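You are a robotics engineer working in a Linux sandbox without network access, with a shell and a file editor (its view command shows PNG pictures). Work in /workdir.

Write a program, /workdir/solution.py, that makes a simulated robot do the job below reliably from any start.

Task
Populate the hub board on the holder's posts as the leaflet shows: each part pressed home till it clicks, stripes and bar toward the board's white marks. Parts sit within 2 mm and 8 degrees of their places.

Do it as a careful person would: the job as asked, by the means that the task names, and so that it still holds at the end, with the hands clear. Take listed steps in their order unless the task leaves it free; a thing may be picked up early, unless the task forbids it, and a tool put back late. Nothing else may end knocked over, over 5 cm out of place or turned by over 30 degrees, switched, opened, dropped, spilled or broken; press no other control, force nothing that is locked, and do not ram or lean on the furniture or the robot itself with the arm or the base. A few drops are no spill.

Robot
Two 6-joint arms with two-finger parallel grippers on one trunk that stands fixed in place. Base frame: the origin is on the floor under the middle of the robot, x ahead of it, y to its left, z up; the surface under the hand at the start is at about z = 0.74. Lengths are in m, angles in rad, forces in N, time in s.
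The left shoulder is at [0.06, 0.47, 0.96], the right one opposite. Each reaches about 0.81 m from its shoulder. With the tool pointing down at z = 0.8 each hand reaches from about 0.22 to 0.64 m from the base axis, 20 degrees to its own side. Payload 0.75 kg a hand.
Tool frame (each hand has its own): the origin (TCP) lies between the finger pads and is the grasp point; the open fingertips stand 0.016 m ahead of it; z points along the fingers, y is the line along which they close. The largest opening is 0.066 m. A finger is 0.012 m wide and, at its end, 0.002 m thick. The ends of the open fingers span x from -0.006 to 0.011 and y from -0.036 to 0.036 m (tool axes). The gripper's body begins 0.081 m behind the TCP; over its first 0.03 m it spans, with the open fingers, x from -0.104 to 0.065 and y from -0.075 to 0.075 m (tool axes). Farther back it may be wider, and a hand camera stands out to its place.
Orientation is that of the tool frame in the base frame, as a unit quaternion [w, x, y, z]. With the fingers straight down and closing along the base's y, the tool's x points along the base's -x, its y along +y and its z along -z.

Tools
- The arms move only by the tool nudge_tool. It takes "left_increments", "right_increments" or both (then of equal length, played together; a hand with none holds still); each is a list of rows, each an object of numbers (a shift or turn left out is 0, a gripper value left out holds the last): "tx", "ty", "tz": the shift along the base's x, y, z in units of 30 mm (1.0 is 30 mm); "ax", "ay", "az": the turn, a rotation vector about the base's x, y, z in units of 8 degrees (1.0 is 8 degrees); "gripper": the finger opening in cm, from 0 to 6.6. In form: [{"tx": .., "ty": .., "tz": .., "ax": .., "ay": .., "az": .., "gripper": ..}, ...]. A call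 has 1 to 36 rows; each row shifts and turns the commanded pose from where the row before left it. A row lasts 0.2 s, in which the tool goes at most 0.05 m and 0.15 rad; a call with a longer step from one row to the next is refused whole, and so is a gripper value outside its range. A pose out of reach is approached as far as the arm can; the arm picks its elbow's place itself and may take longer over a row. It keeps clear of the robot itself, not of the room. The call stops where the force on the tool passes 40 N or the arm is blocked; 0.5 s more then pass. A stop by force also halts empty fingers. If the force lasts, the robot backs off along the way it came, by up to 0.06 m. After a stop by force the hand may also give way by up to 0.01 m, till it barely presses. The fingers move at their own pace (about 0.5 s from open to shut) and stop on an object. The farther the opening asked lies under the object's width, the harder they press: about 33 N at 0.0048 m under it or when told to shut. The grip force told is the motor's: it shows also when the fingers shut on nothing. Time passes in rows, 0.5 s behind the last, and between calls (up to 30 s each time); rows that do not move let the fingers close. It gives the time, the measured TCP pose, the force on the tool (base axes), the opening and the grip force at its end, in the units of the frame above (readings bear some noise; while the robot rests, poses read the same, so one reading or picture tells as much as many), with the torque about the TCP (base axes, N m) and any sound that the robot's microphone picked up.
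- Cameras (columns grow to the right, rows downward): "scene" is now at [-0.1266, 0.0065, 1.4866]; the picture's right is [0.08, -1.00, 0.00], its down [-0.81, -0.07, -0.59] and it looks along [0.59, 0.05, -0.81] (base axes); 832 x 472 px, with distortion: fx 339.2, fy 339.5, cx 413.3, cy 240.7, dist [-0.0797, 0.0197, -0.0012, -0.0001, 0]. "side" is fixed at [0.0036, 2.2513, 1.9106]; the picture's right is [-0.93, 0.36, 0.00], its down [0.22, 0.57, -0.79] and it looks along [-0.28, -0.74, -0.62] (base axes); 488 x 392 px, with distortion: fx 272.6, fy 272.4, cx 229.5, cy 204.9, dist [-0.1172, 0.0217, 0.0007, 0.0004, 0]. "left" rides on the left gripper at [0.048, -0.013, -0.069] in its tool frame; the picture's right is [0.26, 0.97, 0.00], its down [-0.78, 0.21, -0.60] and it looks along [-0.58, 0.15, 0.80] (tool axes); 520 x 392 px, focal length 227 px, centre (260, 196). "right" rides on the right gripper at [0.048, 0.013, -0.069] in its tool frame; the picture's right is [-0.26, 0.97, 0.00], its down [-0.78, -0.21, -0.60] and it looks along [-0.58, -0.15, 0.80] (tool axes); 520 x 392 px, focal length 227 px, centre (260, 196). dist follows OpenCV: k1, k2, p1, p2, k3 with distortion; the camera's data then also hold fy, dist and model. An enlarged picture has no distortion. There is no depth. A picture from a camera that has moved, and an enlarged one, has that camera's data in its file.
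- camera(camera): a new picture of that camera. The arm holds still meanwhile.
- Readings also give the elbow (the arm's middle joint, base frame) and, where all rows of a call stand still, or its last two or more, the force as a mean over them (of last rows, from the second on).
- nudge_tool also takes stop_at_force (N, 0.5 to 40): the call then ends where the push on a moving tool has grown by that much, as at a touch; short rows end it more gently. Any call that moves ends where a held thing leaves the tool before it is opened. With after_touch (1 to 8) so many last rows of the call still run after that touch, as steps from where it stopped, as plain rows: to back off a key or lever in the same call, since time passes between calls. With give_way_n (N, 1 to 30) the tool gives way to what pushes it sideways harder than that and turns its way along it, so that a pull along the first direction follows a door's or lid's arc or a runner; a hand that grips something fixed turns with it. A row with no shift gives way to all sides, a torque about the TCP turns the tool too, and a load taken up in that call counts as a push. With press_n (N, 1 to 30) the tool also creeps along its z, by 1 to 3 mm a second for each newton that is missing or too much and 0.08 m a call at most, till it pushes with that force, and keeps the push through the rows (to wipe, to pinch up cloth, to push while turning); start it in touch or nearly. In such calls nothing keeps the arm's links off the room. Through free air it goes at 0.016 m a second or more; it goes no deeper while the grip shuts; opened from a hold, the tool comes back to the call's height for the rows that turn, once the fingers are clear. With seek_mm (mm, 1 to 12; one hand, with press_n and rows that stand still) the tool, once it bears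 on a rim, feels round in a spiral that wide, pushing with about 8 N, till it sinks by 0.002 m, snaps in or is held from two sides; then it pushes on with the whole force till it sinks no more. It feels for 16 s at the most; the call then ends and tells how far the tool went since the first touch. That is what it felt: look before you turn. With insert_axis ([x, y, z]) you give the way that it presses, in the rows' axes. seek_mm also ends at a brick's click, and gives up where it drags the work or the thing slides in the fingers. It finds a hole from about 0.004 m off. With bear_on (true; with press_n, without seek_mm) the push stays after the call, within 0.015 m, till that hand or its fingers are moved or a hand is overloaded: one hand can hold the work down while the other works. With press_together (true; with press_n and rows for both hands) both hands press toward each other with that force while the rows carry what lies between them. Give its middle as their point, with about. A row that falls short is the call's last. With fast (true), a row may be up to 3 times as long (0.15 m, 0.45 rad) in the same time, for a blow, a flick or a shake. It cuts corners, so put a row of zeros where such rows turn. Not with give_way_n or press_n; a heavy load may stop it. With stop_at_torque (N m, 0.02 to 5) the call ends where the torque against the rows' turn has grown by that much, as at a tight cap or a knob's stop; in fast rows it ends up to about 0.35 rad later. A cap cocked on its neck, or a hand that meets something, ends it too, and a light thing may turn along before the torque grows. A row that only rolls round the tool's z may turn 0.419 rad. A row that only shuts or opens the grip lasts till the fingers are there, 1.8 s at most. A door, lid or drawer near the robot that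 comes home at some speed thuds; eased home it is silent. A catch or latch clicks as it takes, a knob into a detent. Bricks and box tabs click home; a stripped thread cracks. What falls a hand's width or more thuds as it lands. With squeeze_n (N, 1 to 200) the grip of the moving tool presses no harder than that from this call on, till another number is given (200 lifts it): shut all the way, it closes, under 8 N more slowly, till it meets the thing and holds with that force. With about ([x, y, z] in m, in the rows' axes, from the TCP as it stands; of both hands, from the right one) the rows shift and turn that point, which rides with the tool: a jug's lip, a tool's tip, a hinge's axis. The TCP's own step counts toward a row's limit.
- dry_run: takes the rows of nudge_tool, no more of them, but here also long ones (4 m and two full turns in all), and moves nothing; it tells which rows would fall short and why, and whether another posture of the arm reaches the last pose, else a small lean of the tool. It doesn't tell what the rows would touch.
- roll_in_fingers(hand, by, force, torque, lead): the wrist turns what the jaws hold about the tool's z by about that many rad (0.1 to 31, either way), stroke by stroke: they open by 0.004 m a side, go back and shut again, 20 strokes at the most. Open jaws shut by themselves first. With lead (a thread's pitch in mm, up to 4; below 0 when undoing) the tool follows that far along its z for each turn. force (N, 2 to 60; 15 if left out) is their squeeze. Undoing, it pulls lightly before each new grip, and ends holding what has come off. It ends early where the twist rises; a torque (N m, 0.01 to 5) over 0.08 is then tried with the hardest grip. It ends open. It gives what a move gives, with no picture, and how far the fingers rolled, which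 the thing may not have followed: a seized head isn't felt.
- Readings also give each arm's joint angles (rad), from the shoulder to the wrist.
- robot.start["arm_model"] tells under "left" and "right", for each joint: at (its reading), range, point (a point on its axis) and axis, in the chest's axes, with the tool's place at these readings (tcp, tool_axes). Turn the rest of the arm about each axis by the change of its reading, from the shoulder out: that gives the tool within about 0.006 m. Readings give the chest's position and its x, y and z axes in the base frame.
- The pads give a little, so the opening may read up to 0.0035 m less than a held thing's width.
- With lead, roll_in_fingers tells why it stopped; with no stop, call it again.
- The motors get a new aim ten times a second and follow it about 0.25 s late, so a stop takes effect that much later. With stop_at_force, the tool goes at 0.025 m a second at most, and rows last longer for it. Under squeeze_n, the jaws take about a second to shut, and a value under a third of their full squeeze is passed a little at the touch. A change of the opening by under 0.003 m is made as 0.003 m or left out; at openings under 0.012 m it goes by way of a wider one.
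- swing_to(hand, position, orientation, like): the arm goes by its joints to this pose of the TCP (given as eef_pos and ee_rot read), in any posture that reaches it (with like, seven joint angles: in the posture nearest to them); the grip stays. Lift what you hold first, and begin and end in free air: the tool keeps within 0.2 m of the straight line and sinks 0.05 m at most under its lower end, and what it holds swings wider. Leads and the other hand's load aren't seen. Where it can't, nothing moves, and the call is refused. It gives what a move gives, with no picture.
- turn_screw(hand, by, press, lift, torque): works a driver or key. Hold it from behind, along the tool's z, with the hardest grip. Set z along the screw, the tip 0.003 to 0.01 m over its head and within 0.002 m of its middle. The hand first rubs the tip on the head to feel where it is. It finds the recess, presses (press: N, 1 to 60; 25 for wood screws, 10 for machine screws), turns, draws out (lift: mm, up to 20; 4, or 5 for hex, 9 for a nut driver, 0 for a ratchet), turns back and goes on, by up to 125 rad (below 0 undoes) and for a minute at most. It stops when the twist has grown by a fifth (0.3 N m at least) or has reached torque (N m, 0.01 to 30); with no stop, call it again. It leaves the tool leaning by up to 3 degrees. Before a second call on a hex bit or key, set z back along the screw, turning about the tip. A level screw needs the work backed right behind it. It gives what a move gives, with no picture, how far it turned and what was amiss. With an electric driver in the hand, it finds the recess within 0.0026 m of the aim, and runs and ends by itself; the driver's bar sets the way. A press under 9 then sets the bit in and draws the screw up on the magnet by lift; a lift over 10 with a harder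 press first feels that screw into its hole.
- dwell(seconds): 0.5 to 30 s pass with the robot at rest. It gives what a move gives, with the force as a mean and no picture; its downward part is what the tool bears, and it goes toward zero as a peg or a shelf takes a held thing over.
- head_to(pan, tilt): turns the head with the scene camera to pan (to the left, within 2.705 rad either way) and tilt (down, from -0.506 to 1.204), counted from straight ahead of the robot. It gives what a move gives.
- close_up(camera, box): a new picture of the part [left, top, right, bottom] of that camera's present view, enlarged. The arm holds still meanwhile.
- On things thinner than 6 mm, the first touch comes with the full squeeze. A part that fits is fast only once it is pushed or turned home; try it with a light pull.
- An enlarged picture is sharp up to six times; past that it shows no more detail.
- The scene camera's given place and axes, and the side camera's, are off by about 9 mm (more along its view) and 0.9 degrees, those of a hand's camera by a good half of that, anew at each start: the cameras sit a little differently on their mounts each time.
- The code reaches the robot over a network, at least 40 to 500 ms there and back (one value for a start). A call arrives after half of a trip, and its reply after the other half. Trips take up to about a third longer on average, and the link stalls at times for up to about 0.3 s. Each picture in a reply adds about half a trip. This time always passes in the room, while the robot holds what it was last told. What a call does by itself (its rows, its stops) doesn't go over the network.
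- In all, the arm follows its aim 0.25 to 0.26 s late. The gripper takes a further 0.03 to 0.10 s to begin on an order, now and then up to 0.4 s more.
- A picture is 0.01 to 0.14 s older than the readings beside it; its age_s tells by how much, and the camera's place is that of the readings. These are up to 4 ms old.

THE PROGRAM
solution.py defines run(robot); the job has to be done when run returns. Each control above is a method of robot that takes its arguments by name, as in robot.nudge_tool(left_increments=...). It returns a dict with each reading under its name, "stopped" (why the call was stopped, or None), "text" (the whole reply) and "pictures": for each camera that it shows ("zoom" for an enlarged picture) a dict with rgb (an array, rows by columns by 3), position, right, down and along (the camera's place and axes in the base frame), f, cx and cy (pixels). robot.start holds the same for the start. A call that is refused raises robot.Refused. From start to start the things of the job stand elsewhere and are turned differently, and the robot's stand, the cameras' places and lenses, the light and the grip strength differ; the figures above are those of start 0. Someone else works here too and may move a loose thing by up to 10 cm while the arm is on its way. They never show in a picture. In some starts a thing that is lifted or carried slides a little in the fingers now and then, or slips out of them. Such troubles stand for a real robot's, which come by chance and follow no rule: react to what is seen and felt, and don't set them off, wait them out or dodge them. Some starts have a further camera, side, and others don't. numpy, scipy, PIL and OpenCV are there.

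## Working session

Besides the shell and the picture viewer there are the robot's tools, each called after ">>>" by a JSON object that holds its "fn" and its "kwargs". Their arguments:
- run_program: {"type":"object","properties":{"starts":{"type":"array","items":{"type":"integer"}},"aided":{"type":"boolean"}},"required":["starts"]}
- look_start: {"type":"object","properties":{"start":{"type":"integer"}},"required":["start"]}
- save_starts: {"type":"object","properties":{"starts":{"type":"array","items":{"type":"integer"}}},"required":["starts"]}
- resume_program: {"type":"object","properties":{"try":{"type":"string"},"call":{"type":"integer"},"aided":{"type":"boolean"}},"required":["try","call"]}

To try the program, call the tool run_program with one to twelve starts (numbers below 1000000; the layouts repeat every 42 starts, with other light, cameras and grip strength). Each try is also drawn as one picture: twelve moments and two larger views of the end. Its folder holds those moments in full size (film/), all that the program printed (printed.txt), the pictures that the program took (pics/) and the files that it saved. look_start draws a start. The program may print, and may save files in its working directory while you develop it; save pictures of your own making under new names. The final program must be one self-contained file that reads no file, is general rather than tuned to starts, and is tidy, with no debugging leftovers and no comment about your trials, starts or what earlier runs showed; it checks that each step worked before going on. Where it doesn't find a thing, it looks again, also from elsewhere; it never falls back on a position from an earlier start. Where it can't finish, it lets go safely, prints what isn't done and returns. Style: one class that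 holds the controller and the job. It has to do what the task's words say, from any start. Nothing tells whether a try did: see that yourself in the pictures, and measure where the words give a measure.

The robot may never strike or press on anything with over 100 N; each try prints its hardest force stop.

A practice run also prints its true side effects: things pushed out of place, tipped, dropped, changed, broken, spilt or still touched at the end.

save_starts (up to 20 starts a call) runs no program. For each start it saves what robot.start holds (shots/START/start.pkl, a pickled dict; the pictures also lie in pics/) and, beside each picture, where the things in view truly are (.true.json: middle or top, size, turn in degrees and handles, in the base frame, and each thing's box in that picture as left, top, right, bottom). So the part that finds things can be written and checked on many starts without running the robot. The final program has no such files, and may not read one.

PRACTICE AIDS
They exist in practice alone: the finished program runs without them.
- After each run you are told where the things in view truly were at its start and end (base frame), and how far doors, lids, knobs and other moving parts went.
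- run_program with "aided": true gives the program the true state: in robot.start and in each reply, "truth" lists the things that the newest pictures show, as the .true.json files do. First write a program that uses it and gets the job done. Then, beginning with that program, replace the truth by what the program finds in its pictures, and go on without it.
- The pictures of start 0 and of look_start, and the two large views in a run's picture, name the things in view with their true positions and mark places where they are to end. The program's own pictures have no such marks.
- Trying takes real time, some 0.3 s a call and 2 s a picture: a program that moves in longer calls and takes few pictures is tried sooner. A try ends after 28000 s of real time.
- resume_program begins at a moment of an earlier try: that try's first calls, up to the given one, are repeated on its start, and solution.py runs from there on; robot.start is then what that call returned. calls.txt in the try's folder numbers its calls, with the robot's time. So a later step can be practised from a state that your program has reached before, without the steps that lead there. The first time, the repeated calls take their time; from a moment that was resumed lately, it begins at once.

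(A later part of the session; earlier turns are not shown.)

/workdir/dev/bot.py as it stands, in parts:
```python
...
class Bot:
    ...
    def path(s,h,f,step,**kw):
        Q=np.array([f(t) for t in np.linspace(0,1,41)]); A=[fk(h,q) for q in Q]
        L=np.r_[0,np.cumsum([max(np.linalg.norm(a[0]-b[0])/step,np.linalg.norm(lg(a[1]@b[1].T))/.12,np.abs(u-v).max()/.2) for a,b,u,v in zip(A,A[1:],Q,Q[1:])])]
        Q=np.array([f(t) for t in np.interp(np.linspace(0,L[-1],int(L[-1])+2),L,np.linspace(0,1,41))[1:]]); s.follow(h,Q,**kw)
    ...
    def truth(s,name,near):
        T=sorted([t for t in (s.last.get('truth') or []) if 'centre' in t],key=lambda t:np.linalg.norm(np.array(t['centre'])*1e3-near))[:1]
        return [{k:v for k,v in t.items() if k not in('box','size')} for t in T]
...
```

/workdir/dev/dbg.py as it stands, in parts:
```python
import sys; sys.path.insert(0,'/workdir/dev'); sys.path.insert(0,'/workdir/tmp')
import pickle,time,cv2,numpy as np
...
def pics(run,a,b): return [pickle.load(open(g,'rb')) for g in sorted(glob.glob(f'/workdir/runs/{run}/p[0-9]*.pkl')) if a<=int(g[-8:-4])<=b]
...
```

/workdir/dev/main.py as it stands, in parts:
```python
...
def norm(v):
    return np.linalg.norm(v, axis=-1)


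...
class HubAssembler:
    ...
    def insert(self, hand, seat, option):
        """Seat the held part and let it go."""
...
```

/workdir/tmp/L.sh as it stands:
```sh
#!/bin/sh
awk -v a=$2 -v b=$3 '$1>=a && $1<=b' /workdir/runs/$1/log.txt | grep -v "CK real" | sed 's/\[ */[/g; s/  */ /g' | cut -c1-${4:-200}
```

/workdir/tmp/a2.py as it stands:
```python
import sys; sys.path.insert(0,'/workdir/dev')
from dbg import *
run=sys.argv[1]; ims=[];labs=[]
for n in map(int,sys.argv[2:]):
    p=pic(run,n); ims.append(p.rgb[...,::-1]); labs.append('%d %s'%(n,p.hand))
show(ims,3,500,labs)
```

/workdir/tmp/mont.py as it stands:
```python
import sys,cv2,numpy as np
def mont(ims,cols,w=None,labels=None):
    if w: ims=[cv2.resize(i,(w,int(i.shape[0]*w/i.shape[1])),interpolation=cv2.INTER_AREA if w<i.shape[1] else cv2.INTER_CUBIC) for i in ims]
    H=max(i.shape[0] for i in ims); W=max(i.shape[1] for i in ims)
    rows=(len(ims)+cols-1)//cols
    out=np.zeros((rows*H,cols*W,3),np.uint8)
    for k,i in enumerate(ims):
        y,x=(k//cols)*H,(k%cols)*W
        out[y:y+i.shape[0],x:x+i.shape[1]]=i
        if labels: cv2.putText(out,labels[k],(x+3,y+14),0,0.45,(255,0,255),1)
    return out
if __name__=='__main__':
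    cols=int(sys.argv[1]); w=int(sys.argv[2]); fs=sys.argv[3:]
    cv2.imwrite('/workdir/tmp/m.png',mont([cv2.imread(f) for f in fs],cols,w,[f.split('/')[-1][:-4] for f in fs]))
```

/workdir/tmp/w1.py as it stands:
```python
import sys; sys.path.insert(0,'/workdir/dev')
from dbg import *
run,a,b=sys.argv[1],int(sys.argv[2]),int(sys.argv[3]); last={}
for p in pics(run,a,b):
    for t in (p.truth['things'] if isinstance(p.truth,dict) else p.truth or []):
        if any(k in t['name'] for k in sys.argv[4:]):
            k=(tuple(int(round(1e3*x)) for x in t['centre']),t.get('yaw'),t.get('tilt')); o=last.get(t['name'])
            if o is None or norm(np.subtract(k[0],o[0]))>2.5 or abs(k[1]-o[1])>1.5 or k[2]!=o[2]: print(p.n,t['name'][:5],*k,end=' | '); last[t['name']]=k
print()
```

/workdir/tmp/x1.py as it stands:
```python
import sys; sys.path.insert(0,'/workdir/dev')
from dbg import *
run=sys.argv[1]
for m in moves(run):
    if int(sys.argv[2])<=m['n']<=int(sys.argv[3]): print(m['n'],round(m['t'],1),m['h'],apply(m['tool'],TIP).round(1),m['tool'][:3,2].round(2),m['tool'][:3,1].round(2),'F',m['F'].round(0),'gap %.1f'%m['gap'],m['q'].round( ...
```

```bash
cd /workdir; grep -n "STAGE" runs/046_start146/log.txt | cut -c1-60; python3 tmp/w1.py 046_start146 700 1600 host USB usb | head
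```

```text
1:0 t0 STAGE calibrate
53:195 t546 STAGE ('chip', 0, 40) {}
87:259 t689 STAGE ('crystal', 0, 16) {}
122:335 t865 STAGE ('fuse', 42, -23) {}
151:387 t977 STAGE ('fuse', 14, -23) {}
190:460 t1120 STAGE ('fuse', -14, -23) {}
254:569 t1402 STAGE ('fuse', -42, -23) {}
296:645 t1582 STAGE ('small_cap', 42, -4) {}
338:712 t1753 STAGE ('small_cap', 14, -4) {}
380:782 t1955 STAGE ('small_cap', -14, -4) {}
422:853 t2132 STAGE ('small_cap', -42, -4) {}
463:925 t2301 STAGE ('coil', 30, 17) {}
494:987 t2443 STAGE ('large_cap', -30, 17) {}
523:1042 t2571 STAGE ('jack', 37, 41) {}
556:1108 t2706 STAGE ('host', -37, 41) {}
638:1260 t3049 STAGE ('usb', 42, -42) {}
681:1341 t3241 STAGE ('usb', 14, -42) {}
756:1510 t3743 STAGE ('usb', -14, -42) {}
818:1626 t4001 STAGE ('usb', -42, -42) {}
896:1775 t4316 STAGE inspect
704 uprig (366, 41, 753) -119.0 90 | 704 squar (389, 110, 755) 133.0 90 | 704 uprig (352, -7, 753) 47.0 90 | 704 uprig (373, -132, 753) 118.0 90 | 705 uprig (366, 41, 753) -119.0 90 | 705 uprig (352, -7, 753) 47.0 90 | 705 uprig (373, -132, 753) 118.0 90 | 715 uprig (366, 41, 753) -119.0 90 | 715 uprig (352, -7, 753) 47.0 90 | 715 uprig (373, -132, 753) 118.0 90 | 717 uprig (366, 41, 753) -119.0 90 | 717 uprig (352, -7, 753) 47.0 90 | 717 uprig (373, -132, 753) 118.0 90 | 723 uprig (366, 41, 753) -119.0 90 | 723 uprig (352, -7, 753) 47.0 90 | 723 uprig (373, -132, 753) 118.0 90 | 731 uprig (366, 41, 753) -119.0 90 | 731 uprig (352, -7, 753) 47.0 90 | 731 uprig (373, -132, 753) 118.0 90 | 733 uprig (366, 41, 753) -119.0 90 | 733 uprig (352, -7, 753) 47.0 90 | 733 uprig (373, -132, 753) 118.0 90 | 735 uprig (366, 41, 753) -119.0 90 | 735 uprig (352, -7, 753) 47.0 90 | 735 uprig (373, -132, 753) 118.0 90 | 737 uprig (366, 41, 753) -119.0 90 | 737 uprig (352, -7, 753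) 47.0 90 | 737 uprig (373, -132, 753) 118.0 90 | 745 uprig (366, 41, 753) -119.0 90 | 745 uprig (352, -7, 753) 47.0 90 | 745 uprig (373, -132, 753) 118.0 90 | 751 uprig (366, 41, 753) -119.0 90 | 751 uprig (352, -7, 753) 47.0 90 | 751 uprig (373, -132, 753) 118.0 90 | 752 uprig (366, 41, 753) -119.0 90 | 752 uprig (352, -7, 753) 47.0 90 | 752 uprig (373, -132, 753) 118.0 90 | 760 uprig (366, 41, 753) -119.0 90 | 760 uprig (352, -7, 753) 47.0 90 | 760 uprig (373, -132, 753) 118.0 90 | 767 uprig (366, 41, 753) -119.0 90 | 767 uprig (352, -7, 753) 47.0 90 | 767 uprig (373, -132, 753) 118.0 90 | 768 uprig (366, 41, 753) -119.0 90 | 768 uprig (352, -7, 753) 47.0 90 | 768 uprig (373, -132, 753) 118.0 90 | 776 uprig (366, 41, 753) -119.0 90 | 776 uprig (352, -7, 753) 47.0 90 | 776 uprig (373, -132, 753) 118.0 90 | 777 uprig (366, 41, 753) -119.0 90 | 777 uprig (352, -7, 753) 47.0 90 | 777 uprig (373, -132, 753) 118.0 90 | 785 uprig (366, 41, 753) -119.0 90 | 785 uprig (352, -7, 753) 47.0 90 | 785 uprig (373, -132, 753) 118.0 90 | 787 uprig (366, 41, 753) -119.0 90 | 787 uprig (352, -7, 753) 47.0 90 | 787 uprig (373, -132, 753) 118.0 90 | 797 uprig (366, 41, 753) -119.0 90 | 797 uprig (352, -7, 753) 47.0 90 | 797 uprig (373, -132, 753) 118.0 90 | 804 uprig (366, 41, 753) -119.0 90 | 804 uprig (352, -7, 753) 47.0 90 | 804 uprig (373, -132, 753) 118.0 90 | 806 uprig (366, 41, 753) -119.0 90 | 806 uprig (352, -7, 753) 47.0 90 | 806 uprig (373, -132, 753) 118.0 90 | 809 uprig (366, 41, 753) -119.0 90 | 809 uprig (352, -7, 753) 47.0 90 | 809 uprig (373, -132, 753) 118.0 90 | 811 uprig (366, 41, 753) -119.0 90 | 811 uprig (352, -7, 753) 47.0 90 | 811 uprig (373, -132, 753) 118.0 90 | 818 uprig (366, 41, 753) -119.0 90 | 818 uprig (352, -7, 753) 47.0 90 | 818 uprig (373, -132, 753) 118.0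 90 | 824 uprig (366, 41, 753) -119.0 90 | 824 uprig (352, -7, 753) 47.0 90 | 824 uprig (373, -132, 753) 118.0 90 | 825 uprig (366, 41, 753) -119.0 90 | 825 uprig (352, -7, 753) 47.0 90 | 825 uprig (373, -132, 753) 118.0 90 | 835 uprig (366, 41, 753) -119.0 90 | 835 uprig (352, -7, 753) 47.0 90 | 835 uprig (373, -132, 753) 118.0 90 | 841 uprig (366, 41, 753) -119.0 90 | 841 uprig (352, -7, 753) 47.0 90 | 841 uprig (373, -132, 753) 118.0 90 | 842 uprig (366, 41, 753) -119.0 90 | 842 uprig (352, -7, 753) 47.0 90 | 842 uprig (373, -132, 753) 118.0 90 | 847 uprig (366, 41, 753) -119.0 90 | 847 uprig (352, -7, 753) 47.0 90 | 847 uprig (373, -132, 753) 118.0 90 | 848 uprig (366, 41, 753) -119.0 90 | 848 uprig (352, -7, 753) 47.0 90 | 848 uprig (373, -132, 753) 118.0 90 | 856 uprig (366, 41, 753) -119.0 90 | 856 uprig (352, -7, 753) 47.0 90 | 856 uprig (373, -132, 753) 118.0 90 | 858 uprig (366, 41, 753) -119.0 90 | 858 uprig (352, -7, 753) 47.0 90 | 858 uprig (373, -132, 753) 118.0 90 | 873 uprig (366, 41, 753) -119.0 90 | 873 uprig (352, -7, 753) 47.0 90 | 873 uprig (373, -132, 753) 118.0 90 | 875 uprig (366, 41, 753) -119.0 90 | 875 uprig (352, -7, 753) 47.0 90 | 875 uprig (373, -132, 753) 118.0 90 | 878 uprig (366, 41, 753) -119.0 90 | 878 uprig (352, -7, 753) 47.0 90 | 878 uprig (373, -132, 753) 118.0 90 | 880 uprig (366, 41, 753) -119.0 90 | 880 uprig (352, -7, 753) 47.0 90 | 880 uprig (373, -132, 753) 118.0 90 | 888 uprig (366, 41, 753) -119.0 90 | 888 uprig (352, -7, 753) 47.0 90 | 888 uprig (373, -132, 753) 118.0 90 | 894 uprig (366, 41, 753) -119.0 90 | 894 uprig (352, -7, 753) 47.0 90 | 894 uprig (373, -132, 753) 118.0 90 | 895 uprig (366, 41, 753) -119.0 90 | 895 uprig (352, -7, 753) 47.0 90 | 895 uprig (373, -132, 753) 118.0 90 | 903 uprig (366, 41, 753) -119.0 90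 | 903 uprig (352, -7, 753) 47.0 90 | 903 uprig (373, -132, 753) 118.0 90 | 908 uprig (366, 41, 753) -119.0 90 | 908 uprig (352, -7, 753) 47.0 90 | 908 uprig (373, -132, 753) 118.0 90 | 909 uprig (366, 41, 753) -119.0 90 | 909 uprig (352, -7, 753) 47.0 90 | 909 uprig (373, -132, 753) 118.0 90 | 918 uprig (366, 41, 753) -119.0 90 | 918 uprig (352, -7, 753) 47.0 90 | 918 uprig (373, -132, 753) 118.0 90 | 919 uprig (366, 41, 753) -119.0 90 | 919 uprig (352, -7, 753) 47.0 90 | 919 uprig (373, -132, 753) 118.0 90 | 928 uprig (366, 41, 753) -119.0 90 | 928 uprig (352, -7, 753) 47.0 90 | 928 uprig (373, -132, 753) 118.0 90 | 930 uprig (366, 41, 753) -119.0 90 | 930 uprig (352, -7, 753) 47.0 90 | 930 uprig (373, -132, 753) 118.0 90 | 942 uprig (366, 41, 753) -119.0 90 | 942 uprig (352, -7, 753) 47.0 90 | 942 uprig (373, -132, 753) 118.0 90 | 945 uprig (366, 41, 753) -119.0 90 | 945 uprig (352, -7, 753) 47.0 90 | 945 uprig (373, -132, 753) 118.0 90 | 946 uprig (366, 41, 753) -119.0 90 | 946 uprig (352, -7, 753) 47.0 90 | 946 uprig (373, -132, 753) 118.0 90 | 953 uprig (366, 41, 753) -119.0 90 | 953 uprig (352, -7, 753) 47.0 90 | 953 uprig (373, -132, 753) 118.0 90 | 954 uprig (366, 41, 753) -119.0 90 | 954 uprig (352, -7, 753) 47.0 90 | 954 uprig (373, -132, 753) 118.0 90 | 961 uprig (366, 41, 753) -119.0 90 | 961 uprig (352, -7, 753) 47.0 90 | 961 uprig (373, -132, 753) 118.0 90 | 965 uprig (366, 41, 753) -119.0 90 | 965 uprig (352, -7, 753) 47.0 90 | 965 uprig (373, -132, 753) 118.0 90 | 966 uprig (366, 41, 753) -119.0 90 | 966 uprig (352, -7, 753) 47.0 90 | 966 uprig (373, -132, 753) 118.0 90 | 972 uprig (366, 41, 753) -119.0 90 | 972 uprig (352, -7, 753) 47.0 90 | 972 uprig (373, -132, 753) 118.0 90 | 973 uprig (366, 41, 753) -119.0 90 | 973 uprig (352, -7, 753) 47.0 90 | 973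 uprig (373, -132, 753) 118.0 90 | 982 uprig (366, 41, 753) -119.0 90 | 982 uprig (352, -7, 753) 47.0 90 | 982 uprig (373, -132, 753) 118.0 90 | 983 uprig (366, 41, 753) -119.0 90 | 983 uprig (352, -7, 753) 47.0 90 | 983 uprig (373, -132, 753) 118.0 90 | 990 uprig (366, 41, 753) -119.0 90 | 990 uprig (352, -7, 753) 47.0 90 | 990 uprig (373, -132, 753) 118.0 90 | 992 uprig (366, 41, 753) -119.0 90 | 992 uprig (352, -7, 753) 47.0 90 | 992 uprig (373, -132, 753) 118.0 90 | 999 uprig (366, 41, 753) -119.0 90 | 999 uprig (352, -7, 753) 47.0 90 | 999 uprig (373, -132, 753) 118.0 90 | 1006 uprig (366, 41, 753) -119.0 90 | 1006 uprig (352, -7, 753) 47.0 90 | 1006 uprig (373, -132, 753) 118.0 90 | 1007 uprig (366, 41, 753) -119.0 90 | 1007 uprig (352, -7, 753) 47.0 90 | 1007 uprig (373, -132, 753) 118.0 90 | 1015 uprig (366, 41, 753) -119.0 90 | 1015 uprig (352, -7, 753) 47.0 90 | 1015 uprig (373, -132, 753) 118.0 90 | 1021 uprig (366, 41, 753) -119.0 90 | 1021 uprig (352, -7, 753) 47.0 90 | 1021 uprig (373, -132, 753) 118.0 90 | 1022 uprig (366, 41, 753) -119.0 90 | 1022 uprig (352, -7, 753) 47.0 90 | 1022 uprig (373, -132, 753) 118.0 90 | 1035 uprig (366, 41, 753) -119.0 90 | 1035 uprig (352, -7, 753) 47.0 90 | 1035 uprig (373, -132, 753) 118.0 90 | 1036 uprig (366, 41, 753) -119.0 90 | 1036 uprig (352, -7, 753) 47.0 90 | 1036 uprig (373, -132, 753) 118.0 90 | 1045 uprig (366, 41, 753) -119.0 90 | 1045 uprig (352, -7, 753) 47.0 90 | 1045 uprig (373, -132, 753) 118.0 90 | 1047 uprig (366, 41, 753) -119.0 90 | 1047 uprig (352, -7, 753) 47.0 90 | 1047 uprig (373, -132, 753) 118.0 90 | 1055 uprig (366, 41, 753) -119.0 90 | 1055 uprig (352, -7, 753) 47.0 90 | 1055 uprig (373, -132, 753) 118.0 90 | 1061 uprig (366, 41, 753) -119.0 90 | 1061 uprig (352, -7, 753) 47.0 90 | 1061 uprig (373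, -132, 753) 118.0 90 | 1062 uprig (366, 41, 753) -119.0 90 | 1062 uprig (352, -7, 753) 47.0 90 | 1062 uprig (373, -132, 753) 118.0 90 | 1072 uprig (366, 41, 753) -119.0 90 | 1072 uprig (352, -7, 753) 47.0 90 | 1072 uprig (373, -132, 753) 118.0 90 | 1075 uprig (366, 41, 753) -119.0 90 | 1075 uprig (352, -7, 753) 47.0 90 | 1075 uprig (373, -132, 753) 118.0 90 | 1076 uprig (366, 41, 753) -119.0 90 | 1076 uprig (352, -7, 753) 47.0 90 | 1076 uprig (373, -132, 753) 118.0 90 | 1082 uprig (366, 41, 753) -119.0 90 | 1082 uprig (352, -7, 753) 47.0 90 | 1082 uprig (373, -132, 753) 118.0 90 | 1083 uprig (366, 41, 753) -119.0 90 | 1083 uprig (352, -7, 753) 47.0 90 | 1083 uprig (373, -132, 753) 118.0 90 | 1086 uprig (366, 41, 753) -119.0 90 | 1086 uprig (352, -7, 753) 47.0 90 | 1086 uprig (373, -132, 753) 118.0 90 | 1087 uprig (366, 41, 753) -119.0 90 | 1087 uprig (352, -7, 753) 47.0 90 | 1087 uprig (373, -132, 753) 118.0 90 | 1100 uprig (366, 41, 753) -119.0 90 | 1100 uprig (352, -7, 753) 47.0 90 | 1100 uprig (373, -132, 753) 118.0 90 | 1101 uprig (366, 41, 753) -119.0 90 | 1101 uprig (352, -7, 753) 47.0 90 | 1101 uprig (373, -132, 753) 118.0 90 | 1111 uprig (366, 41, 753) -119.0 90 | 1111 uprig (352, -7, 753) 47.0 90 | 1111 uprig (373, -132, 753) 118.0 90 | 1114 uprig (366, 41, 753) -119.0 90 | 1114 uprig (352, -7, 753) 47.0 90 | 1114 uprig (373, -132, 753) 118.0 90 | 1123 uprig (366, 41, 753) -119.0 90 | 1123 squar (388, 110, 791) 133.0 90 | 1123 uprig (352, -7, 753) 47.0 90 | 1123 uprig (373, -132, 753) 118.0 90 | 1129 uprig (366, 41, 753) -119.0 90 | 1129 squar (381, 51, 798) 166.0 89 | 1129 uprig (352, -7, 753) 47.0 90 | 1129 uprig (373, -132, 753) 118.0 90 | 1130 uprig (366, 41, 753) -119.0 90 | 1130 uprig (352, -7, 753) 47.0 90 | 1130 uprig (373, -132, 753) 118.0 90 | 1139 uprig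 (366, 41, 753) -119.0 90 | 1139 uprig (352, -7, 753) 47.0 90 | 1139 uprig (373, -132, 753) 118.0 90 | 1144 uprig (366, 41, 753) -119.0 90 | 1144 squar (422, 4, 794) -45.0 101 | 1144 uprig (352, -7, 753) 47.0 90 | 1144 uprig (373, -132, 753) 118.0 90 | 1145 uprig (366, 41, 753) -119.0 90 | 1145 uprig (352, -7, 753) 47.0 90 | 1145 uprig (373, -132, 753) 118.0 90 | 1151 uprig (366, 41, 753) -119.0 90 | 1151 squar (548, 67, 782) -91.0 2 | 1151 uprig (352, -7, 753) 47.0 90 | 1151 uprig (373, -132, 753) 118.0 90 | 1152 uprig (366, 41, 753) -119.0 90 | 1152 uprig (352, -7, 753) 47.0 90 | 1152 uprig (373, -132, 753) 118.0 90 | 1162 uprig (366, 41, 753) -119.0 90 | 1162 squar (550, 71, 779) -94.0 4 | 1162 uprig (352, -7, 753) 47.0 90 | 1162 uprig (373, -132, 753) 118.0 90 | 1163 uprig (366, 41, 753) -119.0 90 | 1163 uprig (352, -7, 753) 47.0 90 | 1163 uprig (373, -132, 753) 118.0 90 | 1167 uprig (366, 41, 753) -119.0 90 | 1167 uprig (352, -7, 753) 47.0 90 | 1167 uprig (373, -132, 753) 118.0 90 | 1168 uprig (366, 41, 753) -119.0 90 | 1168 uprig (352, -7, 753) 47.0 90 | 1168 uprig (373, -132, 753) 118.0 90 | 1176 uprig (366, 41, 753) -119.0 90 | 1176 squar (549, 73, 779) -93.0 7 | 1176 uprig (352, -7, 753) 47.0 90 | 1176 uprig (373, -132, 753) 118.0 90 | 1177 uprig (366, 41, 753) -119.0 90 | 1177 uprig (352, -7, 753) 47.0 90 | 1177 uprig (373, -132, 753) 118.0 90 | 1186 uprig (366, 41, 753) -119.0 90 | 1186 squar (549, 74, 805) -92.0 4 | 1186 uprig (352, -7, 753) 47.0 90 | 1186 uprig (373, -132, 753) 118.0 90 | 1190 uprig (366, 41, 753) -119.0 90 | 1190 squar (552, 80, 780) -93.0 23 | 1190 uprig (352, -7, 753) 47.0 90 | 1190 uprig (373, -132, 753) 118.0 90 | 1191 uprig (366, 41, 753) -119.0 90 | 1191 uprig (352, -7, 753) 47.0 90 | 1191 uprig (373, -132, 753) 118.0 90 | 1199 uprig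 (366, 41, 753) -119.0 90 | 1199 squar (551, 70, 779) -93.0 3 | 1199 uprig (352, -7, 753) 47.0 90 | 1199 uprig (373, -132, 753) 118.0 90 | 1200 uprig (366, 41, 753) -119.0 90 | 1200 uprig (352, -7, 753) 47.0 90 | 1200 uprig (373, -132, 753) 118.0 90 | 1203 uprig (366, 41, 753) -119.0 90 | 1203 uprig (352, -7, 753) 47.0 90 | 1203 uprig (373, -132, 753) 118.0 90 | 1204 uprig (366, 41, 753) -119.0 90 | 1204 uprig (352, -7, 753) 47.0 90 | 1204 uprig (373, -132, 753) 118.0 90 | 1210 uprig (366, 41, 753) -119.0 90 | 1210 squar (546, 73, 804) -93.0 5 | 1210 uprig (352, -7, 753) 47.0 90 | 1210 uprig (373, -132, 753) 118.0 90 | 1215 uprig (366, 41, 753) -119.0 90 | 1215 squar (547, 67, 786) -92.0 3 | 1215 uprig (352, -7, 753) 47.0 90 | 1215 uprig (373, -132, 753) 118.0 90 | 1216 uprig (366, 41, 753) -119.0 90 | 1216 uprig (352, -7, 753) 47.0 90 | 1216 uprig (373, -132, 753) 118.0 90 | 1219 uprig (366, 41, 753) -119.0 90 | 1219 squar (544, 73, 805) -93.0 5 | 1219 uprig (352, -7, 753) 47.0 90 | 1219 uprig (373, -132, 753) 118.0 90 | 1227 uprig (366, 41, 753) -119.0 90 | 1227 squar (399, 2, 756) -3.0 90 | 1227 uprig (352, -7, 753) 47.0 90 | 1227 uprig (373, -132, 753) 118.0 90 | 1229 uprig (366, 41, 753) -119.0 90 | 1229 uprig (352, -7, 753) 47.0 90 | 1229 uprig (373, -132, 753) 118.0 90 | 1232 uprig (366, 41, 753) -119.0 90 | 1232 uprig (352, -7, 753) 47.0 90 | 1232 uprig (373, -132, 753) 118.0 90 | 1234 uprig (366, 41, 753) -119.0 90 | 1234 uprig (352, -7, 753) 47.0 90 | 1234 uprig (373, -132, 753) 118.0 90 | 1243 uprig (366, 41, 753) -119.0 90 | 1243 squar (399, 4, 793) 69.0 90 | 1243 uprig (352, -7, 753) 47.0 90 | 1243 uprig (373, -132, 753) 118.0 90 | 1246 uprig (366, 41, 753) -119.0 90 | 1246 squar (376, -38, 819) 5.0 98 | 1246 uprig (352, -7, 753) 47.0 90 | 1246 uprig (373, -132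, 753) 118.0 90 | 1247 uprig (366, 41, 753) -119.0 90 | 1247 uprig (352, -7, 753) 47.0 90 | 1247 uprig (373, -132, 753) 118.0 90 | 1253 uprig (366, 41, 753) -119.0 90 | 1253 squar (535, 56, 782) -96.0 4 | 1253 uprig (352, -7, 753) 47.0 90 | 1253 uprig (373, -132, 753) 118.0 90 | 1254 uprig (366, 41, 753) -119.0 90 | 1254 uprig (352, -7, 753) 47.0 90 | 1254 uprig (373, -132, 753) 118.0 90 | 1258 uprig (366, 41, 753) -119.0 90 | 1258 squar (398, 302, 827) 175.0 40 | 1258 uprig (352, -7, 753) 47.0 90 | 1258 uprig (373, -132, 753) 118.0 90 | 1263 uprig (366, 41, 753) -119.0 90 | 1263 squar (372, 323, 746) 27.0 90 | 1263 uprig (352, -7, 753) 47.0 90 | 1263 uprig (373, -132, 753) 118.0 90 | 1265 uprig (366, 41, 753) -119.0 90 | 1265 uprig (352, -7, 753) 47.0 90 | 1265 uprig (373, -132, 753) 118.0 90 | 1271 uprig (366, 41, 753) -119.0 90 | 1271 uprig (354, -7, 789) 46.0 89 | 1271 uprig (373, -132, 753) 118.0 90 | 1277 uprig (366, 41, 753) -119.0 90 | 1277 uprig (419, 51, 799) -173.0 83 | 1277 uprig (373, -132, 753) 118.0 90 | 1278 uprig (366, 41, 753) -119.0 90 | 1278 uprig (419, 51, 799) -173.0 83 | 1278 uprig (373, -132, 753) 118.0 90 | 1287 uprig (366, 41, 753) -119.0 90 | 1287 uprig (420, 51, 799) -173.0 83 | 1287 uprig (373, -132, 753) 118.0 90 | 1292 uprig (366, 41, 753) -119.0 90 | 1292 uprig (383, -41, 796) 57.0 86 | 1292 uprig (373, -132, 753) 118.0 90 | 1293 uprig (366, 41, 753) -119.0 90 | 1293 uprig (383, -41, 796) 56.0 86 | 1293 uprig (373, -132, 753) 118.0 90 | 1298 uprig (366, 41, 753) -119.0 90 | 1298 uprig (486, 7, 785) -88.0 1 | 1298 uprig (373, -132, 753) 118.0 90 | 1299 uprig (366, 41, 753) -119.0 90 | 1299 uprig (486, 7, 785) -88.0 1 | 1299 uprig (373, -132, 753) 118.0 90 | 1303 uprig (366, 41, 753) -119.0 90 | 1303 uprig (388, 301, 835) -3.0 40 | 1303 uprig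 (373, -132, 753) 118.0 90 | 1305 uprig (366, 41, 753) -119.0 90 | 1305 uprig (388, 301, 835) -3.0 40 | 1305 uprig (373, -132, 753) 118.0 90 | 1311 uprig (366, 41, 753) -119.0 90 | 1311 uprig (485, 5, 783) -90.0 2 | 1311 uprig (373, -132, 753) 118.0 90 | 1312 uprig (366, 41, 753) -119.0 90 | 1312 uprig (485, 5, 783) -90.0 2 | 1312 uprig (373, -132, 753) 118.0 90 | 1316 uprig (366, 41, 753) -119.0 90 | 1316 uprig (388, 302, 833) -3.0 40 | 1316 uprig (373, -132, 753) 118.0 90 | 1318 uprig (366, 41, 753) -119.0 90 | 1318 uprig (388, 302, 833) -3.0 40 | 1318 uprig (373, -132, 753) 118.0 90 | 1324 uprig (366, 41, 753) -119.0 90 | 1324 uprig (474, 4, 783) -89.0 2 | 1324 uprig (373, -132, 753) 118.0 90 | 1325 uprig (366, 41, 753) -119.0 90 | 1325 uprig (474, 4, 783) -89.0 2 | 1325 uprig (373, -132, 753) 118.0 90 | 1329 uprig (366, 41, 753) -119.0 90 | 1329 uprig (474, 3, 776) -89.0 0 | 1329 uprig (373, -132, 753) 118.0 90 | 1330 uprig (366, 41, 753) -119.0 90 | 1330 uprig (474, 3, 776) -89.0 0 | 1330 uprig (373, -132, 753) 118.0 90 | 1344 uprig (366, 41, 753) -119.0 90 | 1344 uprig (474, 3, 774) -89.0 0 | 1344 uprig (373, -132, 753) 118.0 90 | 1346 uprig (366, 41, 753) -119.0 90 | 1346 uprig (474, 3, 774) -89.0 0 | 1346 uprig (373, -132, 753) 118.0 90 | 1355 uprig (366, 41, 753) -119.0 90 | 1355 uprig (474, 3, 774) -89.0 0 | 1355 uprig (373, -132, 753) 118.0 90 | 1357 uprig (366, 41, 753) -119.0 90 | 1357 uprig (474, 3, 774) -89.0 0 | 1357 uprig (373, -132, 753) 118.0 90 | 1359 uprig (366, 41, 753) -119.0 90 | 1359 uprig (474, 3, 774) -89.0 0 | 1359 uprig (373, -132, 753) 118.0 90 | 1361 uprig (366, 41, 753) -119.0 90 | 1361 uprig (474, 3, 774) -89.0 0 | 1361 uprig (373, -132, 753) 118.0 90 | 1363 uprig (366, 41, 753) -119.0 90 | 1363 uprig (474, 3, 774) -89.0 0 | 1363 uprig (373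, -132, 753) 118.0 90 | 1365 uprig (366, 41, 753) -119.0 90 | 1365 uprig (474, 3, 774) -89.0 0 | 1365 uprig (373, -132, 753) 118.0 90 | 1368 uprig (366, 41, 753) -119.0 90 | 1368 uprig (474, 3, 774) -89.0 0 | 1368 uprig (373, -132, 753) 118.0 90 | 1370 uprig (366, 41, 753) -119.0 90 | 1370 uprig (474, 3, 774) -89.0 0 | 1370 uprig (373, -132, 753) 118.0 90 | 1372 uprig (366, 41, 753) -119.0 90 | 1372 uprig (474, 3, 774) -89.0 0 | 1372 uprig (373, -132, 753) 118.0 90 | 1375 uprig (366, 41, 753) -119.0 90 | 1375 uprig (474, 3, 774) -89.0 0 | 1375 uprig (373, -132, 753) 118.0 90 | 1377 uprig (366, 41, 753) -119.0 90 | 1377 uprig (474, 3, 774) -89.0 0 | 1377 uprig (373, -132, 753) 118.0 90 | 1378 uprig (366, 41, 753) -119.0 90 | 1378 uprig (474, 3, 774) -89.0 0 | 1378 uprig (373, -132, 753) 118.0 90 | 1380 uprig (366, 41, 753) -119.0 90 | 1380 uprig (474, 3, 774) -89.0 0 | 1380 uprig (373, -132, 753) 118.0 90 | 1382 uprig (366, 41, 753) -119.0 90 | 1382 uprig (474, 3, 774) -89.0 0 | 1382 uprig (373, -132, 753) 118.0 90 | 1391 uprig (366, 41, 753) -119.0 90 | 1391 uprig (474, 3, 774) -89.0 0 | 1391 uprig (373, -132, 753) 118.0 90 | 1393 uprig (366, 41, 753) -119.0 90 | 1393 uprig (474, 3, 774) -89.0 0 | 1393 uprig (373, -132, 753) 118.0 90 | 1395 uprig (366, 41, 753) -119.0 90 | 1395 uprig (474, 3, 774) -89.0 0 | 1395 uprig (373, -132, 753) 118.0 90 | 1397 uprig (366, 41, 753) -119.0 90 | 1397 uprig (474, 3, 774) -89.0 0 | 1397 uprig (373, -132, 753) 118.0 90 | 1399 uprig (366, 41, 753) -119.0 90 | 1399 uprig (474, 3, 774) -89.0 0 | 1399 uprig (373, -132, 753) 118.0 90 | 1401 uprig (366, 41, 753) -119.0 90 | 1401 uprig (474, 3, 774) -89.0 0 | 1401 uprig (373, -132, 753) 118.0 90 | 1403 uprig (366, 41, 753) -119.0 90 | 1403 uprig (474, 3, 774) -89.0 0 | 1403 uprig (373, -132, 753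) 118.0 90 | 1405 uprig (366, 41, 753) -119.0 90 | 1405 uprig (474, 3, 774) -89.0 0 | 1405 uprig (373, -132, 753) 118.0 90 | 1407 uprig (366, 41, 753) -119.0 90 | 1407 uprig (474, 3, 774) -89.0 0 | 1407 uprig (373, -132, 753) 118.0 90 | 1409 uprig (366, 41, 753) -119.0 90 | 1409 uprig (474, 3, 774) -89.0 0 | 1409 uprig (373, -132, 753) 118.0 90 | 1411 uprig (366, 41, 753) -119.0 90 | 1411 uprig (474, 3, 774) -89.0 0 | 1411 uprig (373, -132, 753) 118.0 90 | 1413 uprig (366, 41, 753) -119.0 90 | 1413 uprig (474, 3, 774) -89.0 0 | 1413 uprig (373, -132, 753) 118.0 90 | 1415 uprig (366, 41, 753) -119.0 90 | 1415 uprig (474, 3, 774) -89.0 0 | 1415 uprig (373, -132, 753) 118.0 90 | 1417 uprig (366, 41, 753) -119.0 90 | 1417 uprig (474, 3, 774) -89.0 0 | 1417 uprig (373, -132, 753) 118.0 90 | 1419 uprig (366, 41, 753) -119.0 90 | 1419 uprig (474, 3, 774) -89.0 0 | 1419 uprig (373, -132, 753) 118.0 90 | 1421 uprig (366, 41, 753) -119.0 90 | 1421 uprig (474, 3, 774) -89.0 0 | 1421 uprig (373, -132, 753) 118.0 90 | 1424 uprig (366, 41, 753) -119.0 90 | 1424 uprig (474, 3, 774) -89.0 0 | 1424 uprig (373, -132, 753) 118.0 90 | 1433 uprig (366, 41, 753) -119.0 90 | 1433 uprig (474, 3, 774) -89.0 0 | 1433 uprig (373, -132, 753) 118.0 90 | 1435 uprig (366, 41, 753) -119.0 90 | 1435 uprig (474, 3, 774) -89.0 0 | 1435 uprig (373, -132, 753) 118.0 90 | 1437 uprig (366, 41, 753) -119.0 90 | 1437 uprig (474, 3, 774) -89.0 0 | 1437 uprig (373, -132, 753) 118.0 90 | 1439 uprig (366, 41, 753) -119.0 90 | 1439 uprig (474, 3, 774) -89.0 0 | 1439 uprig (373, -132, 753) 118.0 90 | 1441 uprig (366, 41, 753) -119.0 90 | 1441 uprig (474, 3, 774) -89.0 0 | 1441 uprig (373, -132, 753) 118.0 90 | 1443 uprig (366, 41, 753) -119.0 90 | 1443 uprig (474, 3, 774) -89.0 0 | 1443 uprig (373, -132, 753) 118.0 90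 | 1445 uprig (366, 41, 753) -119.0 90 | 1445 uprig (474, 3, 774) -89.0 0 | 1445 uprig (373, -132, 753) 118.0 90 | 1447 uprig (366, 41, 753) -119.0 90 | 1447 uprig (474, 3, 774) -89.0 0 | 1447 uprig (373, -132, 753) 118.0 90 | 1449 uprig (366, 41, 753) -119.0 90 | 1449 uprig (474, 3, 774) -89.0 0 | 1449 uprig (373, -132, 753) 118.0 90 | 1451 uprig (366, 41, 753) -119.0 90 | 1451 uprig (474, 3, 774) -89.0 0 | 1451 uprig (373, -132, 753) 118.0 90 | 1453 uprig (366, 41, 753) -119.0 90 | 1453 uprig (474, 3, 774) -89.0 0 | 1453 uprig (373, -132, 753) 118.0 90 | 1456 uprig (366, 41, 753) -119.0 90 | 1456 uprig (474, 3, 774) -89.0 0 | 1456 uprig (373, -132, 753) 118.0 90 | 1468 uprig (366, 40, 790) -119.0 90 | 1468 uprig (474, 3, 774) -89.0 0 | 1468 uprig (373, -132, 753) 118.0 90 | 1474 uprig (419, -49, 801) -29.0 56 | 1474 uprig (474, 3, 774) -89.0 0 | 1474 uprig (373, -132, 753) 118.0 90 | 1475 uprig (419, -49, 801) -29.0 56 | 1475 uprig (474, 3, 774) -89.0 0 | 1475 uprig (373, -132, 753) 118.0 90 | 1482 uprig (419, -49, 802) -30.0 56 | 1482 uprig (474, 3, 774) -89.0 0 | 1482 uprig (373, -132, 753) 118.0 90 | 1487 uprig (427, -49, 797) -153.0 74 | 1487 uprig (474, 3, 774) -89.0 0 | 1487 uprig (373, -132, 753) 118.0 90 | 1488 uprig (427, -49, 797) -153.0 74 | 1488 uprig (474, 3, 774) -89.0 0 | 1488 uprig (373, -132, 753) 118.0 90 | 1493 uprig (475, 32, 786) -89.0 0 | 1493 uprig (474, 3, 774) -89.0 0 | 1493 uprig (373, -132, 753) 118.0 90 | 1494 uprig (475, 32, 786) -89.0 0 | 1494 uprig (474, 3, 774) -89.0 0 | 1494 uprig (373, -132, 753) 118.0 90 | 1499 uprig (473, 31, 776) -89.0 0 | 1499 uprig (473, 3, 774) -89.0 0 | 1499 uprig (373, -132, 753) 118.0 90 | 1500 uprig (473, 31, 776) -89.0 0 | 1500 uprig (473, 3, 774) -89.0 0 | 1500 uprig (373, -132, 753) 118.0 90 | 1514 uprig (473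, 31, 774) -89.0 0 | 1514 uprig (473, 3, 774) -89.0 0 | 1514 uprig (373, -132, 753) 118.0 90 | 1516 uprig (473, 31, 774) -89.0 0 | 1516 uprig (473, 3, 774) -89.0 0 | 1516 uprig (373, -132, 753) 118.0 90 | 1524 uprig (473, 31, 774) -89.0 0 | 1524 uprig (473, 3, 774) -89.0 0 | 1524 uprig (373, -132, 753) 118.0 90 | 1526 uprig (473, 31, 774) -89.0 0 | 1526 uprig (473, 3, 774) -89.0 0 | 1526 uprig (373, -132, 753) 118.0 90 | 1527 uprig (473, 31, 774) -89.0 0 | 1527 uprig (473, 3, 774) -89.0 0 | 1527 uprig (373, -132, 753) 118.0 90 | 1529 uprig (473, 31, 774) -89.0 0 | 1529 uprig (473, 3, 774) -89.0 0 | 1529 uprig (373, -132, 753) 118.0 90 | 1531 uprig (473, 31, 774) -89.0 0 | 1531 uprig (473, 3, 774) -89.0 0 | 1531 uprig (373, -132, 753) 118.0 90 | 1540 uprig (473, 31, 774) -89.0 0 | 1540 uprig (473, 3, 774) -89.0 0 | 1540 uprig (373, -132, 753) 118.0 90 | 1542 uprig (473, 31, 774) -89.0 0 | 1542 uprig (473, 3, 774) -89.0 0 | 1542 uprig (373, -132, 753) 118.0 90 | 1544 uprig (473, 31, 774) -89.0 0 | 1544 uprig (473, 3, 774) -89.0 0 | 1544 uprig (373, -132, 753) 118.0 90 | 1546 uprig (473, 31, 774) -89.0 0 | 1546 uprig (473, 3, 774) -89.0 0 | 1546 uprig (373, -132, 753) 118.0 90 | 1547 uprig (473, 31, 774) -89.0 0 | 1547 uprig (473, 3, 774) -89.0 0 | 1547 uprig (373, -132, 753) 118.0 90 | 1549 uprig (473, 31, 774) -89.0 0 | 1549 uprig (473, 3, 774) -89.0 0 | 1549 uprig (373, -132, 753) 118.0 90 | 1551 uprig (473, 31, 774) -89.0 0 | 1551 uprig (473, 3, 774) -89.0 0 | 1551 uprig (373, -132, 753) 118.0 90 | 1565 uprig (473, 31, 774) -89.0 0 | 1565 uprig (473, 3, 774) -89.0 0 | 1565 uprig (373, -132, 753) 118.0 90 | 1571 uprig (473, 31, 774) -89.0 0 | 1571 uprig (473, 3, 774) -89.0 0 | 1571 uprig (373, -132, 753) 118.0 90 | 1572 uprig (473, 31, 774) -89.0 0 | 1572 uprig (473, 3,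 774) -89.0 0 | 1572 uprig (373, -132, 753) 118.0 90 | 1581 uprig (473, 31, 774) -89.0 0 | 1581 uprig (473, 3, 774) -89.0 0 | 1581 uprig (373, -132, 753) 118.0 90 | 1587 uprig (473, 31, 774) -89.0 0 | 1587 uprig (473, 3, 774) -89.0 0 | 1587 uprig (373, -132, 753) 118.0 90 | 1588 uprig (473, 31, 774) -89.0 0 | 1588 uprig (473, 3, 774) -89.0 0 | 1588 uprig (373, -132, 753) 118.0 90 | 1593 uprig (473, 31, 774) -89.0 0 | 1593 uprig (473, 3, 774) -89.0 0 | 1593 uprig (373, -132, 753) 118.0 90 | 1594 uprig (473, 31, 774) -89.0 0 | 1594 uprig (473, 3, 774) -89.0 0 | 1594 uprig (373, -132, 753) 118.0 90 | 
```

```bash
cd /workdir; cat > tmp/w1.py <<'E'
import sys; sys.path.insert(0,'/workdir/dev')
from dbg import *
run,a,b=sys.argv[1],int(sys.argv[2]),int(sys.argv[3]); last={}; out=[]
for p in pics(run,a,b):
    for t in (p.truth['things'] if isinstance(p.truth,dict) else p.truth or []):
        if any(k in t['name'] for k in sys.argv[4:]):
            k=(tuple(int(round(1e3*x)) for x in t['centre']),t.get('yaw'),t.get('tilt')); O=last.setdefault(t['name'],[])
            if not any(norm(np.subtract(k[0],o[0]))<2.5 and abs(k[1]-o[1])<1.5 and k[2]==o[2] for o in O[-8:]): out.append('%d %s %s %s %s'%(p.n,t['name'][:5],*k)); O.append(k)
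print(' | '.join(out)[:3000])
E
tmp/L.sh 046_start146 1144 1262 260 | grep -v "SURVEY\|surveyed" | cut -c1-230; python3 tmp/w1.py 046_start146 900 1400 "large hub" "large circ" board
```

```text
1145 t2796 holdB l host True views 2 share 0.75 len 159 d [-0.27 0.08 0.53] rot [-0. -0. 0.] mid [-4.71 0.06 17.57] gap 9.9 bite [44.76 0.24]
1145 t2796 INSERT left ('host', -37, 41) cost 2.1 tilt 44 q3 0.96 travel 6.0
1152 t2814 hold l host True views 2 share 0.61 len 139 d [0.32 -1.01 -0.33] rot [0.02 0.01 0. ] mid [-4.39 -0.95 17.24] gap 9.9 bite [51.27 0.21]
1152 t2814 board d [-2.56 1.24 0.13] [0.61 0.63 -27.06] share 0.42 | tips [10.68 -8.15 1.06] rot [0.01 0.01 -0.02]
1157 t2826 settle l 1.1 -7.4,-14.2,-1.9 -7.5,-12.9,-2.8 -7.3,-12.2,-3.8 -7.6,-9.5,-4.0 -6.8,-8.1,-4.6
1158 t2829 feel -6.2,-8.1,-4.3/-47/33N
1159 t2830 TEXT stopped in row 2 (left hand): the force on the tool passed its limit at 40 N (the readings are from after the stop); the commanded pose is now the measured one
1163 t2834 hold l host True views 2 share 0.72 len 135 d [1.71 0.52 -2.84] rot [-0.03 0.01 0. ] mid [-2.68 -0.44 14.41] gap 9.9 bite [89.75 0.28]
1163 t2834 board d [-2.82 0.2 1.03] [-0.81 0.51 14.69] share 0.51 | tips [10.41 -6.65 -1.25] rot [-0.04 -0.01 -0.08]
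1168 t2841 hold l host True views 2 share 0.71 len 139 d [-0.12 0.07 0.12] rot [0. 0.01 -0.01] mid [-2.8 -0.37 14.53] gap 9.9 bite [87.62 0.33]
1168 t2841 board d [0.2 -0.17 -0.54] [-0.6 0.55 2.7 ] share 0.51 | tips [9.74 -6.79 -0.4 ] rot [-0.04 -0.01 -0.08]
1173 t2854 settle l 1.1 -6.5,-9.6,-2.9 -7.4,-9.1,-3.1 -6.7,-9.5,-3.3 -7.2,-8.9,-3.3 -7.1,-8.7,-3.3
1174 t2856 feel -6.4,-9.2,-2.1/-53/30N
1177 t2858 hold l host True views 2 share 0.66 len 129 d [-0.12 -0.4 -0.81] rot [-0. -0.07 0. ] mid [-2.92 -0.77 13.71] gap 9.9 bite [93.69 0.26]
1177 t2858 board d [0.43 -0.11 -0.12] [-0.11 0.09 -6.8 ] share 0.55 | tips [6.47 -6.51 -0.91] rot [-0.01 0.1 -0.05]
1182 t2871 settle l 1.1 -6.2,-8.6,-3.5 -5.7,-9.2,-3.6 -5.8,-9.3,-3.7 -5.8,-9.5,-3.8 -6.0,-9.6,-3.9
1183 t2873 TEXT stopped in row 7 (left hand): the force on the tool passed its limit at 40 N (the readings are from after the stop); the commanded pose is now the measured one
1183 t2873 feel -6.0,-9.6,-2.3/-55/1N
1183 t2873 TROUBLE the left arm fell short: stopped in row 7 (left hand): the force on the tool passed its limit at 40 N (the readings are from after the stop); the commanded pose is now the measured one
1186 t2877 hold l host True views 1 share 0.82 len 64 d [1.74 0.95 3.58] rot [0. 0.33 -0.01] mid [-1.18 0.18 17.29] gap 9.9 bite [71.87 0.33]
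1186 t2877 INSERT left ('host', -37, 41) cost 4.9 tilt 30 q3 0.70 travel 6.0
1191 t2884 hold l host True views 2 share 0.71 len 140 d [-1.65 -0.23 -4.19] rot [0. -0.36 0.01] mid [-2.83 -0.05 13.1 ] gap 9.9 bite [99.22 0.29]
1191 t2884 board d [0.69 0.12 -0.88] [0.3 0.27 -2.45] share 0.5 | tips [-2.93 -4.62 1.21] rot [0.01 0.38 -0.05]
1196 t2898 settle l 1.1 -4.4,-10.3,-2.9 -6.7,-9.3,-3.0 -6.0,-10.3,-3.3 -6.3,-10.5,-3.4 -6.6,-10.3,-3.4
1197 t2900 feel -5.6,-10.4,-1.6/-51/30N
1200 t2901 hold l host True views 2 share 0.65 len 132 d [0.59 -0.85 -0.61] rot [0. -0. -0.] mid [-2.23 -0.9 12.49] gap 9.9 bite [109.73 0.24]
1200 t2901 board d [0.1 0.13 0.82] [-0.28 -0.28 -4.48] share 0.51 | tips [9.2 -5.17 -1.21] rot [-0.02 0.01 -0.05]
1204 t2905 hold l host True views 2 share 0.70 len 140 d [0.12 0.69 -0.32] rot [0. 0. 0.01] mid [-2.11 -0.21 12.16] gap 9.9 bite [114.08 0.26]
1204 t2905 board d [0.04 -0.94 -0.04] [-0.78 0.17 9.43] share 0.51 | tips [8.41 -6.23 -0.52] rot [-0.01 0.02 -0.06]
1205 t2909 TEXT heard: pop
1207 t2914 TEXT stopped in row 8 (left hand): the force on the tool passed its limit at 40 N (the readings are from after the stop); the commanded pose is now the measured one
1207 t2914 settle l 1.1 -9.0,-9.0,-3.2 -7.6,-10.2,-3.4 -7.2,-10.7,-2.8
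1207 t2914 TROUBLE the left arm fell short: stopped in row 8 (left hand): the force on the tool passed its limit at 40 N (the readings are from after the stop); the commanded pose is now the measured one
1210 t2918 hold l host True views 1 share 0.74 len 71 d [-0.44 0.18 0.32] rot [-0.02 -0.02 -0.02] mid [-2.54 -0.03 12.49] gap 9.9 bite [107.3 0.27]
1210 t2918 INSERT left ('host', -37, 41) cost 2.6 tilt 48 q3 1.02 travel 6.0
1216 t2927 hold l host True views 2 share 0.69 len 152 d [-0.03 0.19 0.13] rot [0.01 0. 0.01] mid [-2.57 0.17 12.62] gap 9.9 bite [105.66 0.27]
1216 t2927 board d [-1.26 -0.73 -1.41] [0.37 1.8 5.72] share 0.5 | tips [13.36 -7.57 6.91] rot [-0.01 0.01 -0.06]
1216 t2927 TROUBLE the hold of a host does not suit its seat
1219 t2932 hold l host True views 1 share 0.78 len 71 d [-0.06 -0.13 0.03] rot [-0.01 -0. -0.01] mid [-2.63 0.04 12.65] gap 9.9 bite [105.33 0.27]
1219 t2932 PUT left
1222 t2951 settle l 1.5 -0.1,-1.6,0.0 -0.8,0.4,-0.6
1229 t2966 examine [395. 5. 756.] host [395.1 3.1 756. ] [-1. 0. 0.] beside 0.01 host:64/0.76 host:64/0.75
1232 t2977 PICK left host [395. 3. 756.] cost 3.6 own 1.1 tilt 50 hz -0.77 w 10.9 9.0 bite [49.22 2.36]
1234 t2982 last fit 0.73
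1237 t2988 settle l 1.3 -0.5,0.7,-1.7 -0.9,-1.0,0.1
1240 t2995 settle l 0.9 -0.1,1.1,-0.7 -1.1,-0.2,-0.8 -0.3,-0.8,-0.1
1241 t2997 closed gap 9.9 for 10.9 err [-0.1 0.2 -0.06] [-0.01 0. -0. ]
1243 t2999 hold l host True views 1 share 0.78 len 58 d [0.24 0.56 3.61] rot [-0.02 0.22 -0. ] mid [1.16 0.55 23.01] gap 9.9 bite [17.46 3.3 ]
1247 t3010 holdB l host True views 2 share 0.59 len 184 d [-0.93 0.06 -2.2 ] rot [0.01 -0.21 0.01] mid [0.23 0.6 20.81] gap 9.9 bite [33.57 2.86]
1247 t3010 INSERT left ('host', -37, 41) cost 3.6 tilt 47 q3 0.93 travel 9.0
1250 t3024 TEXT heard: snap
1258 t3045 holder [523.6 50.1 753. ] h-89 0.6094493748606651
1258 t3045 board d [-1.13 11.47 1.08] [5.33 -23. 5.96] share 0.28 | tips [-218.33 -155.76 49.37] rot [0.57 0.53 -1.59]
1260 t3049 inserted True 14
1260 t3049 STAGE ('usb', 42, -42) {}
903 large (521, 45, 772) -90.0 0 | 1100 large (518, 45, 772) -90.0 0 | 1162 large (516, 47, 772) -89.0 0 | 1210 large (514, 45, 772) -89.0 0
```

```bash
cd /workdir; python3 tmp/x1.py 046_start146 1145 1159; python3 tmp/x1.py 046_start146 1247 1251; ls runs/046_start146/p11[0-5]*.pkl runs/046_start146/p12[3-6]*.pkl | tr '\n' ' ' | sed 's/runs.046_start146.//g'; python3 tmp/a2.py 046_start146 1111 1151 1152 1162 1253 1254
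```

```text
1147 2805.8 left [540.   62.8 799.5] [-0.05 -0.61 -0.79] [-1.    0.03  0.03] F [-4.  3.  7.] gap 9.9 [0.5  0.99 0.95 0.73 1.02 1.78]
1148 2808.3 left [543.8  61.6 787. ] [-0.03 -0.62 -0.78] [-1.    0.03  0.02] F [-11.   6.  11.] gap 9.9 [0.5  1.01 0.95 0.75 0.99 1.75]
1149 2809.8 left [543.9  61.9 786.8] [-0.04 -0.62 -0.79] [-1.    0.03  0.02] F [-10.   4.   2.] gap 9.9 [0.5  1.01 0.94 0.74 0.99 1.75]
1150 2813.8 right [523.4  -3.  816.4] [ 0.29  0.84 -0.45] [-0.7   0.51  0.5 ] F [-6. -5.  5.] gap 66.1 [ 0.6   0.85  1.43  1.87  0.54 -1.64]
1153 2817.8 left [544.9  60.3 785.5] [-0.07 -0.62 -0.78] [-1.    0.07  0.04] F [-11.   6.  16.] gap 9.9 [0.49 1.06 0.86 0.74 1.06 1.75]
1154 2820.1 left [544.7  61.6 784.6] [-0.07 -0.61 -0.79] [-1.    0.06  0.04] F [-9.  4. 17.] gap 9.9 [0.49 1.05 0.87 0.73 1.05 1.76]
1155 2822.2 left [545.   62.3 783.6] [-0.07 -0.61 -0.79] [-1.    0.07  0.04] F [-8.  5. 21.] gap 9.9 [0.49 1.06 0.86 0.73 1.06 1.75]
1156 2824.3 left [544.7  65.  783.4] [-0.08 -0.61 -0.79] [-1.    0.07  0.05] F [-16.  10.  25.] gap 9.9 [0.49 1.06 0.86 0.73 1.07 1.75]
1157 2826.4 left [545.4  66.4 782.8] [-0.07 -0.6  -0.79] [-1.    0.06  0.04] F [-17.  12.  26.] gap 9.9 [0.49 1.05 0.87 0.72 1.06 1.76]
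1158 2828.7 left [546.   65.6 781.6] [-0.08 -0.62 -0.78] [-1.    0.06  0.05] F [-18.  12.  33.] gap 9.9 [0.48 1.06 0.87 0.74 1.06 1.74]
1159 2829.6 left [545.8  65.5 782. ] [-0.08 -0.62 -0.78] [-1.    0.07  0.05] F [ 3. -2.  1.] gap 9.9 [0.48 1.06 0.87 0.74 1.06 1.74]
1249 3021.3 left [528.2  60.6 787. ] [-0.1  -0.59 -0.81] [-0.99  0.08  0.06] F [-10.   6.   6.] gap 9.9 [0.51 1.02 0.92 0.7  1.06 1.78]
1250 3024.2 left [531.1  58.  785.2] [-0.08 -0.61 -0.79] [-1.    0.09  0.04] F [-18.  14.  25.] gap 9.9 [0.51 1.02 0.93 0.73 1.04 1.73]
1251 3025.7 left [531.3  57.9 785.6] [-0.08 -0.59 -0.8 ] [-1.    0.09  0.04] F [-6.  2.  5.] gap 9.9 [0.52 1.02 0.91 0.7  1.05 1.76]
p1100.pkl p1101.pkl p1111.pkl p1114.pkl p1123.pkl p1129.pkl p1130.pkl p1139.pkl p1144.pkl p1145.pkl p1151.pkl p1152.pkl p1232.pkl p1234.pkl p1243.pkl p1246.pkl p1247.pkl p1253.pkl p1254.pkl p1258.pkl p1263.pkl p1265.pkl 
```

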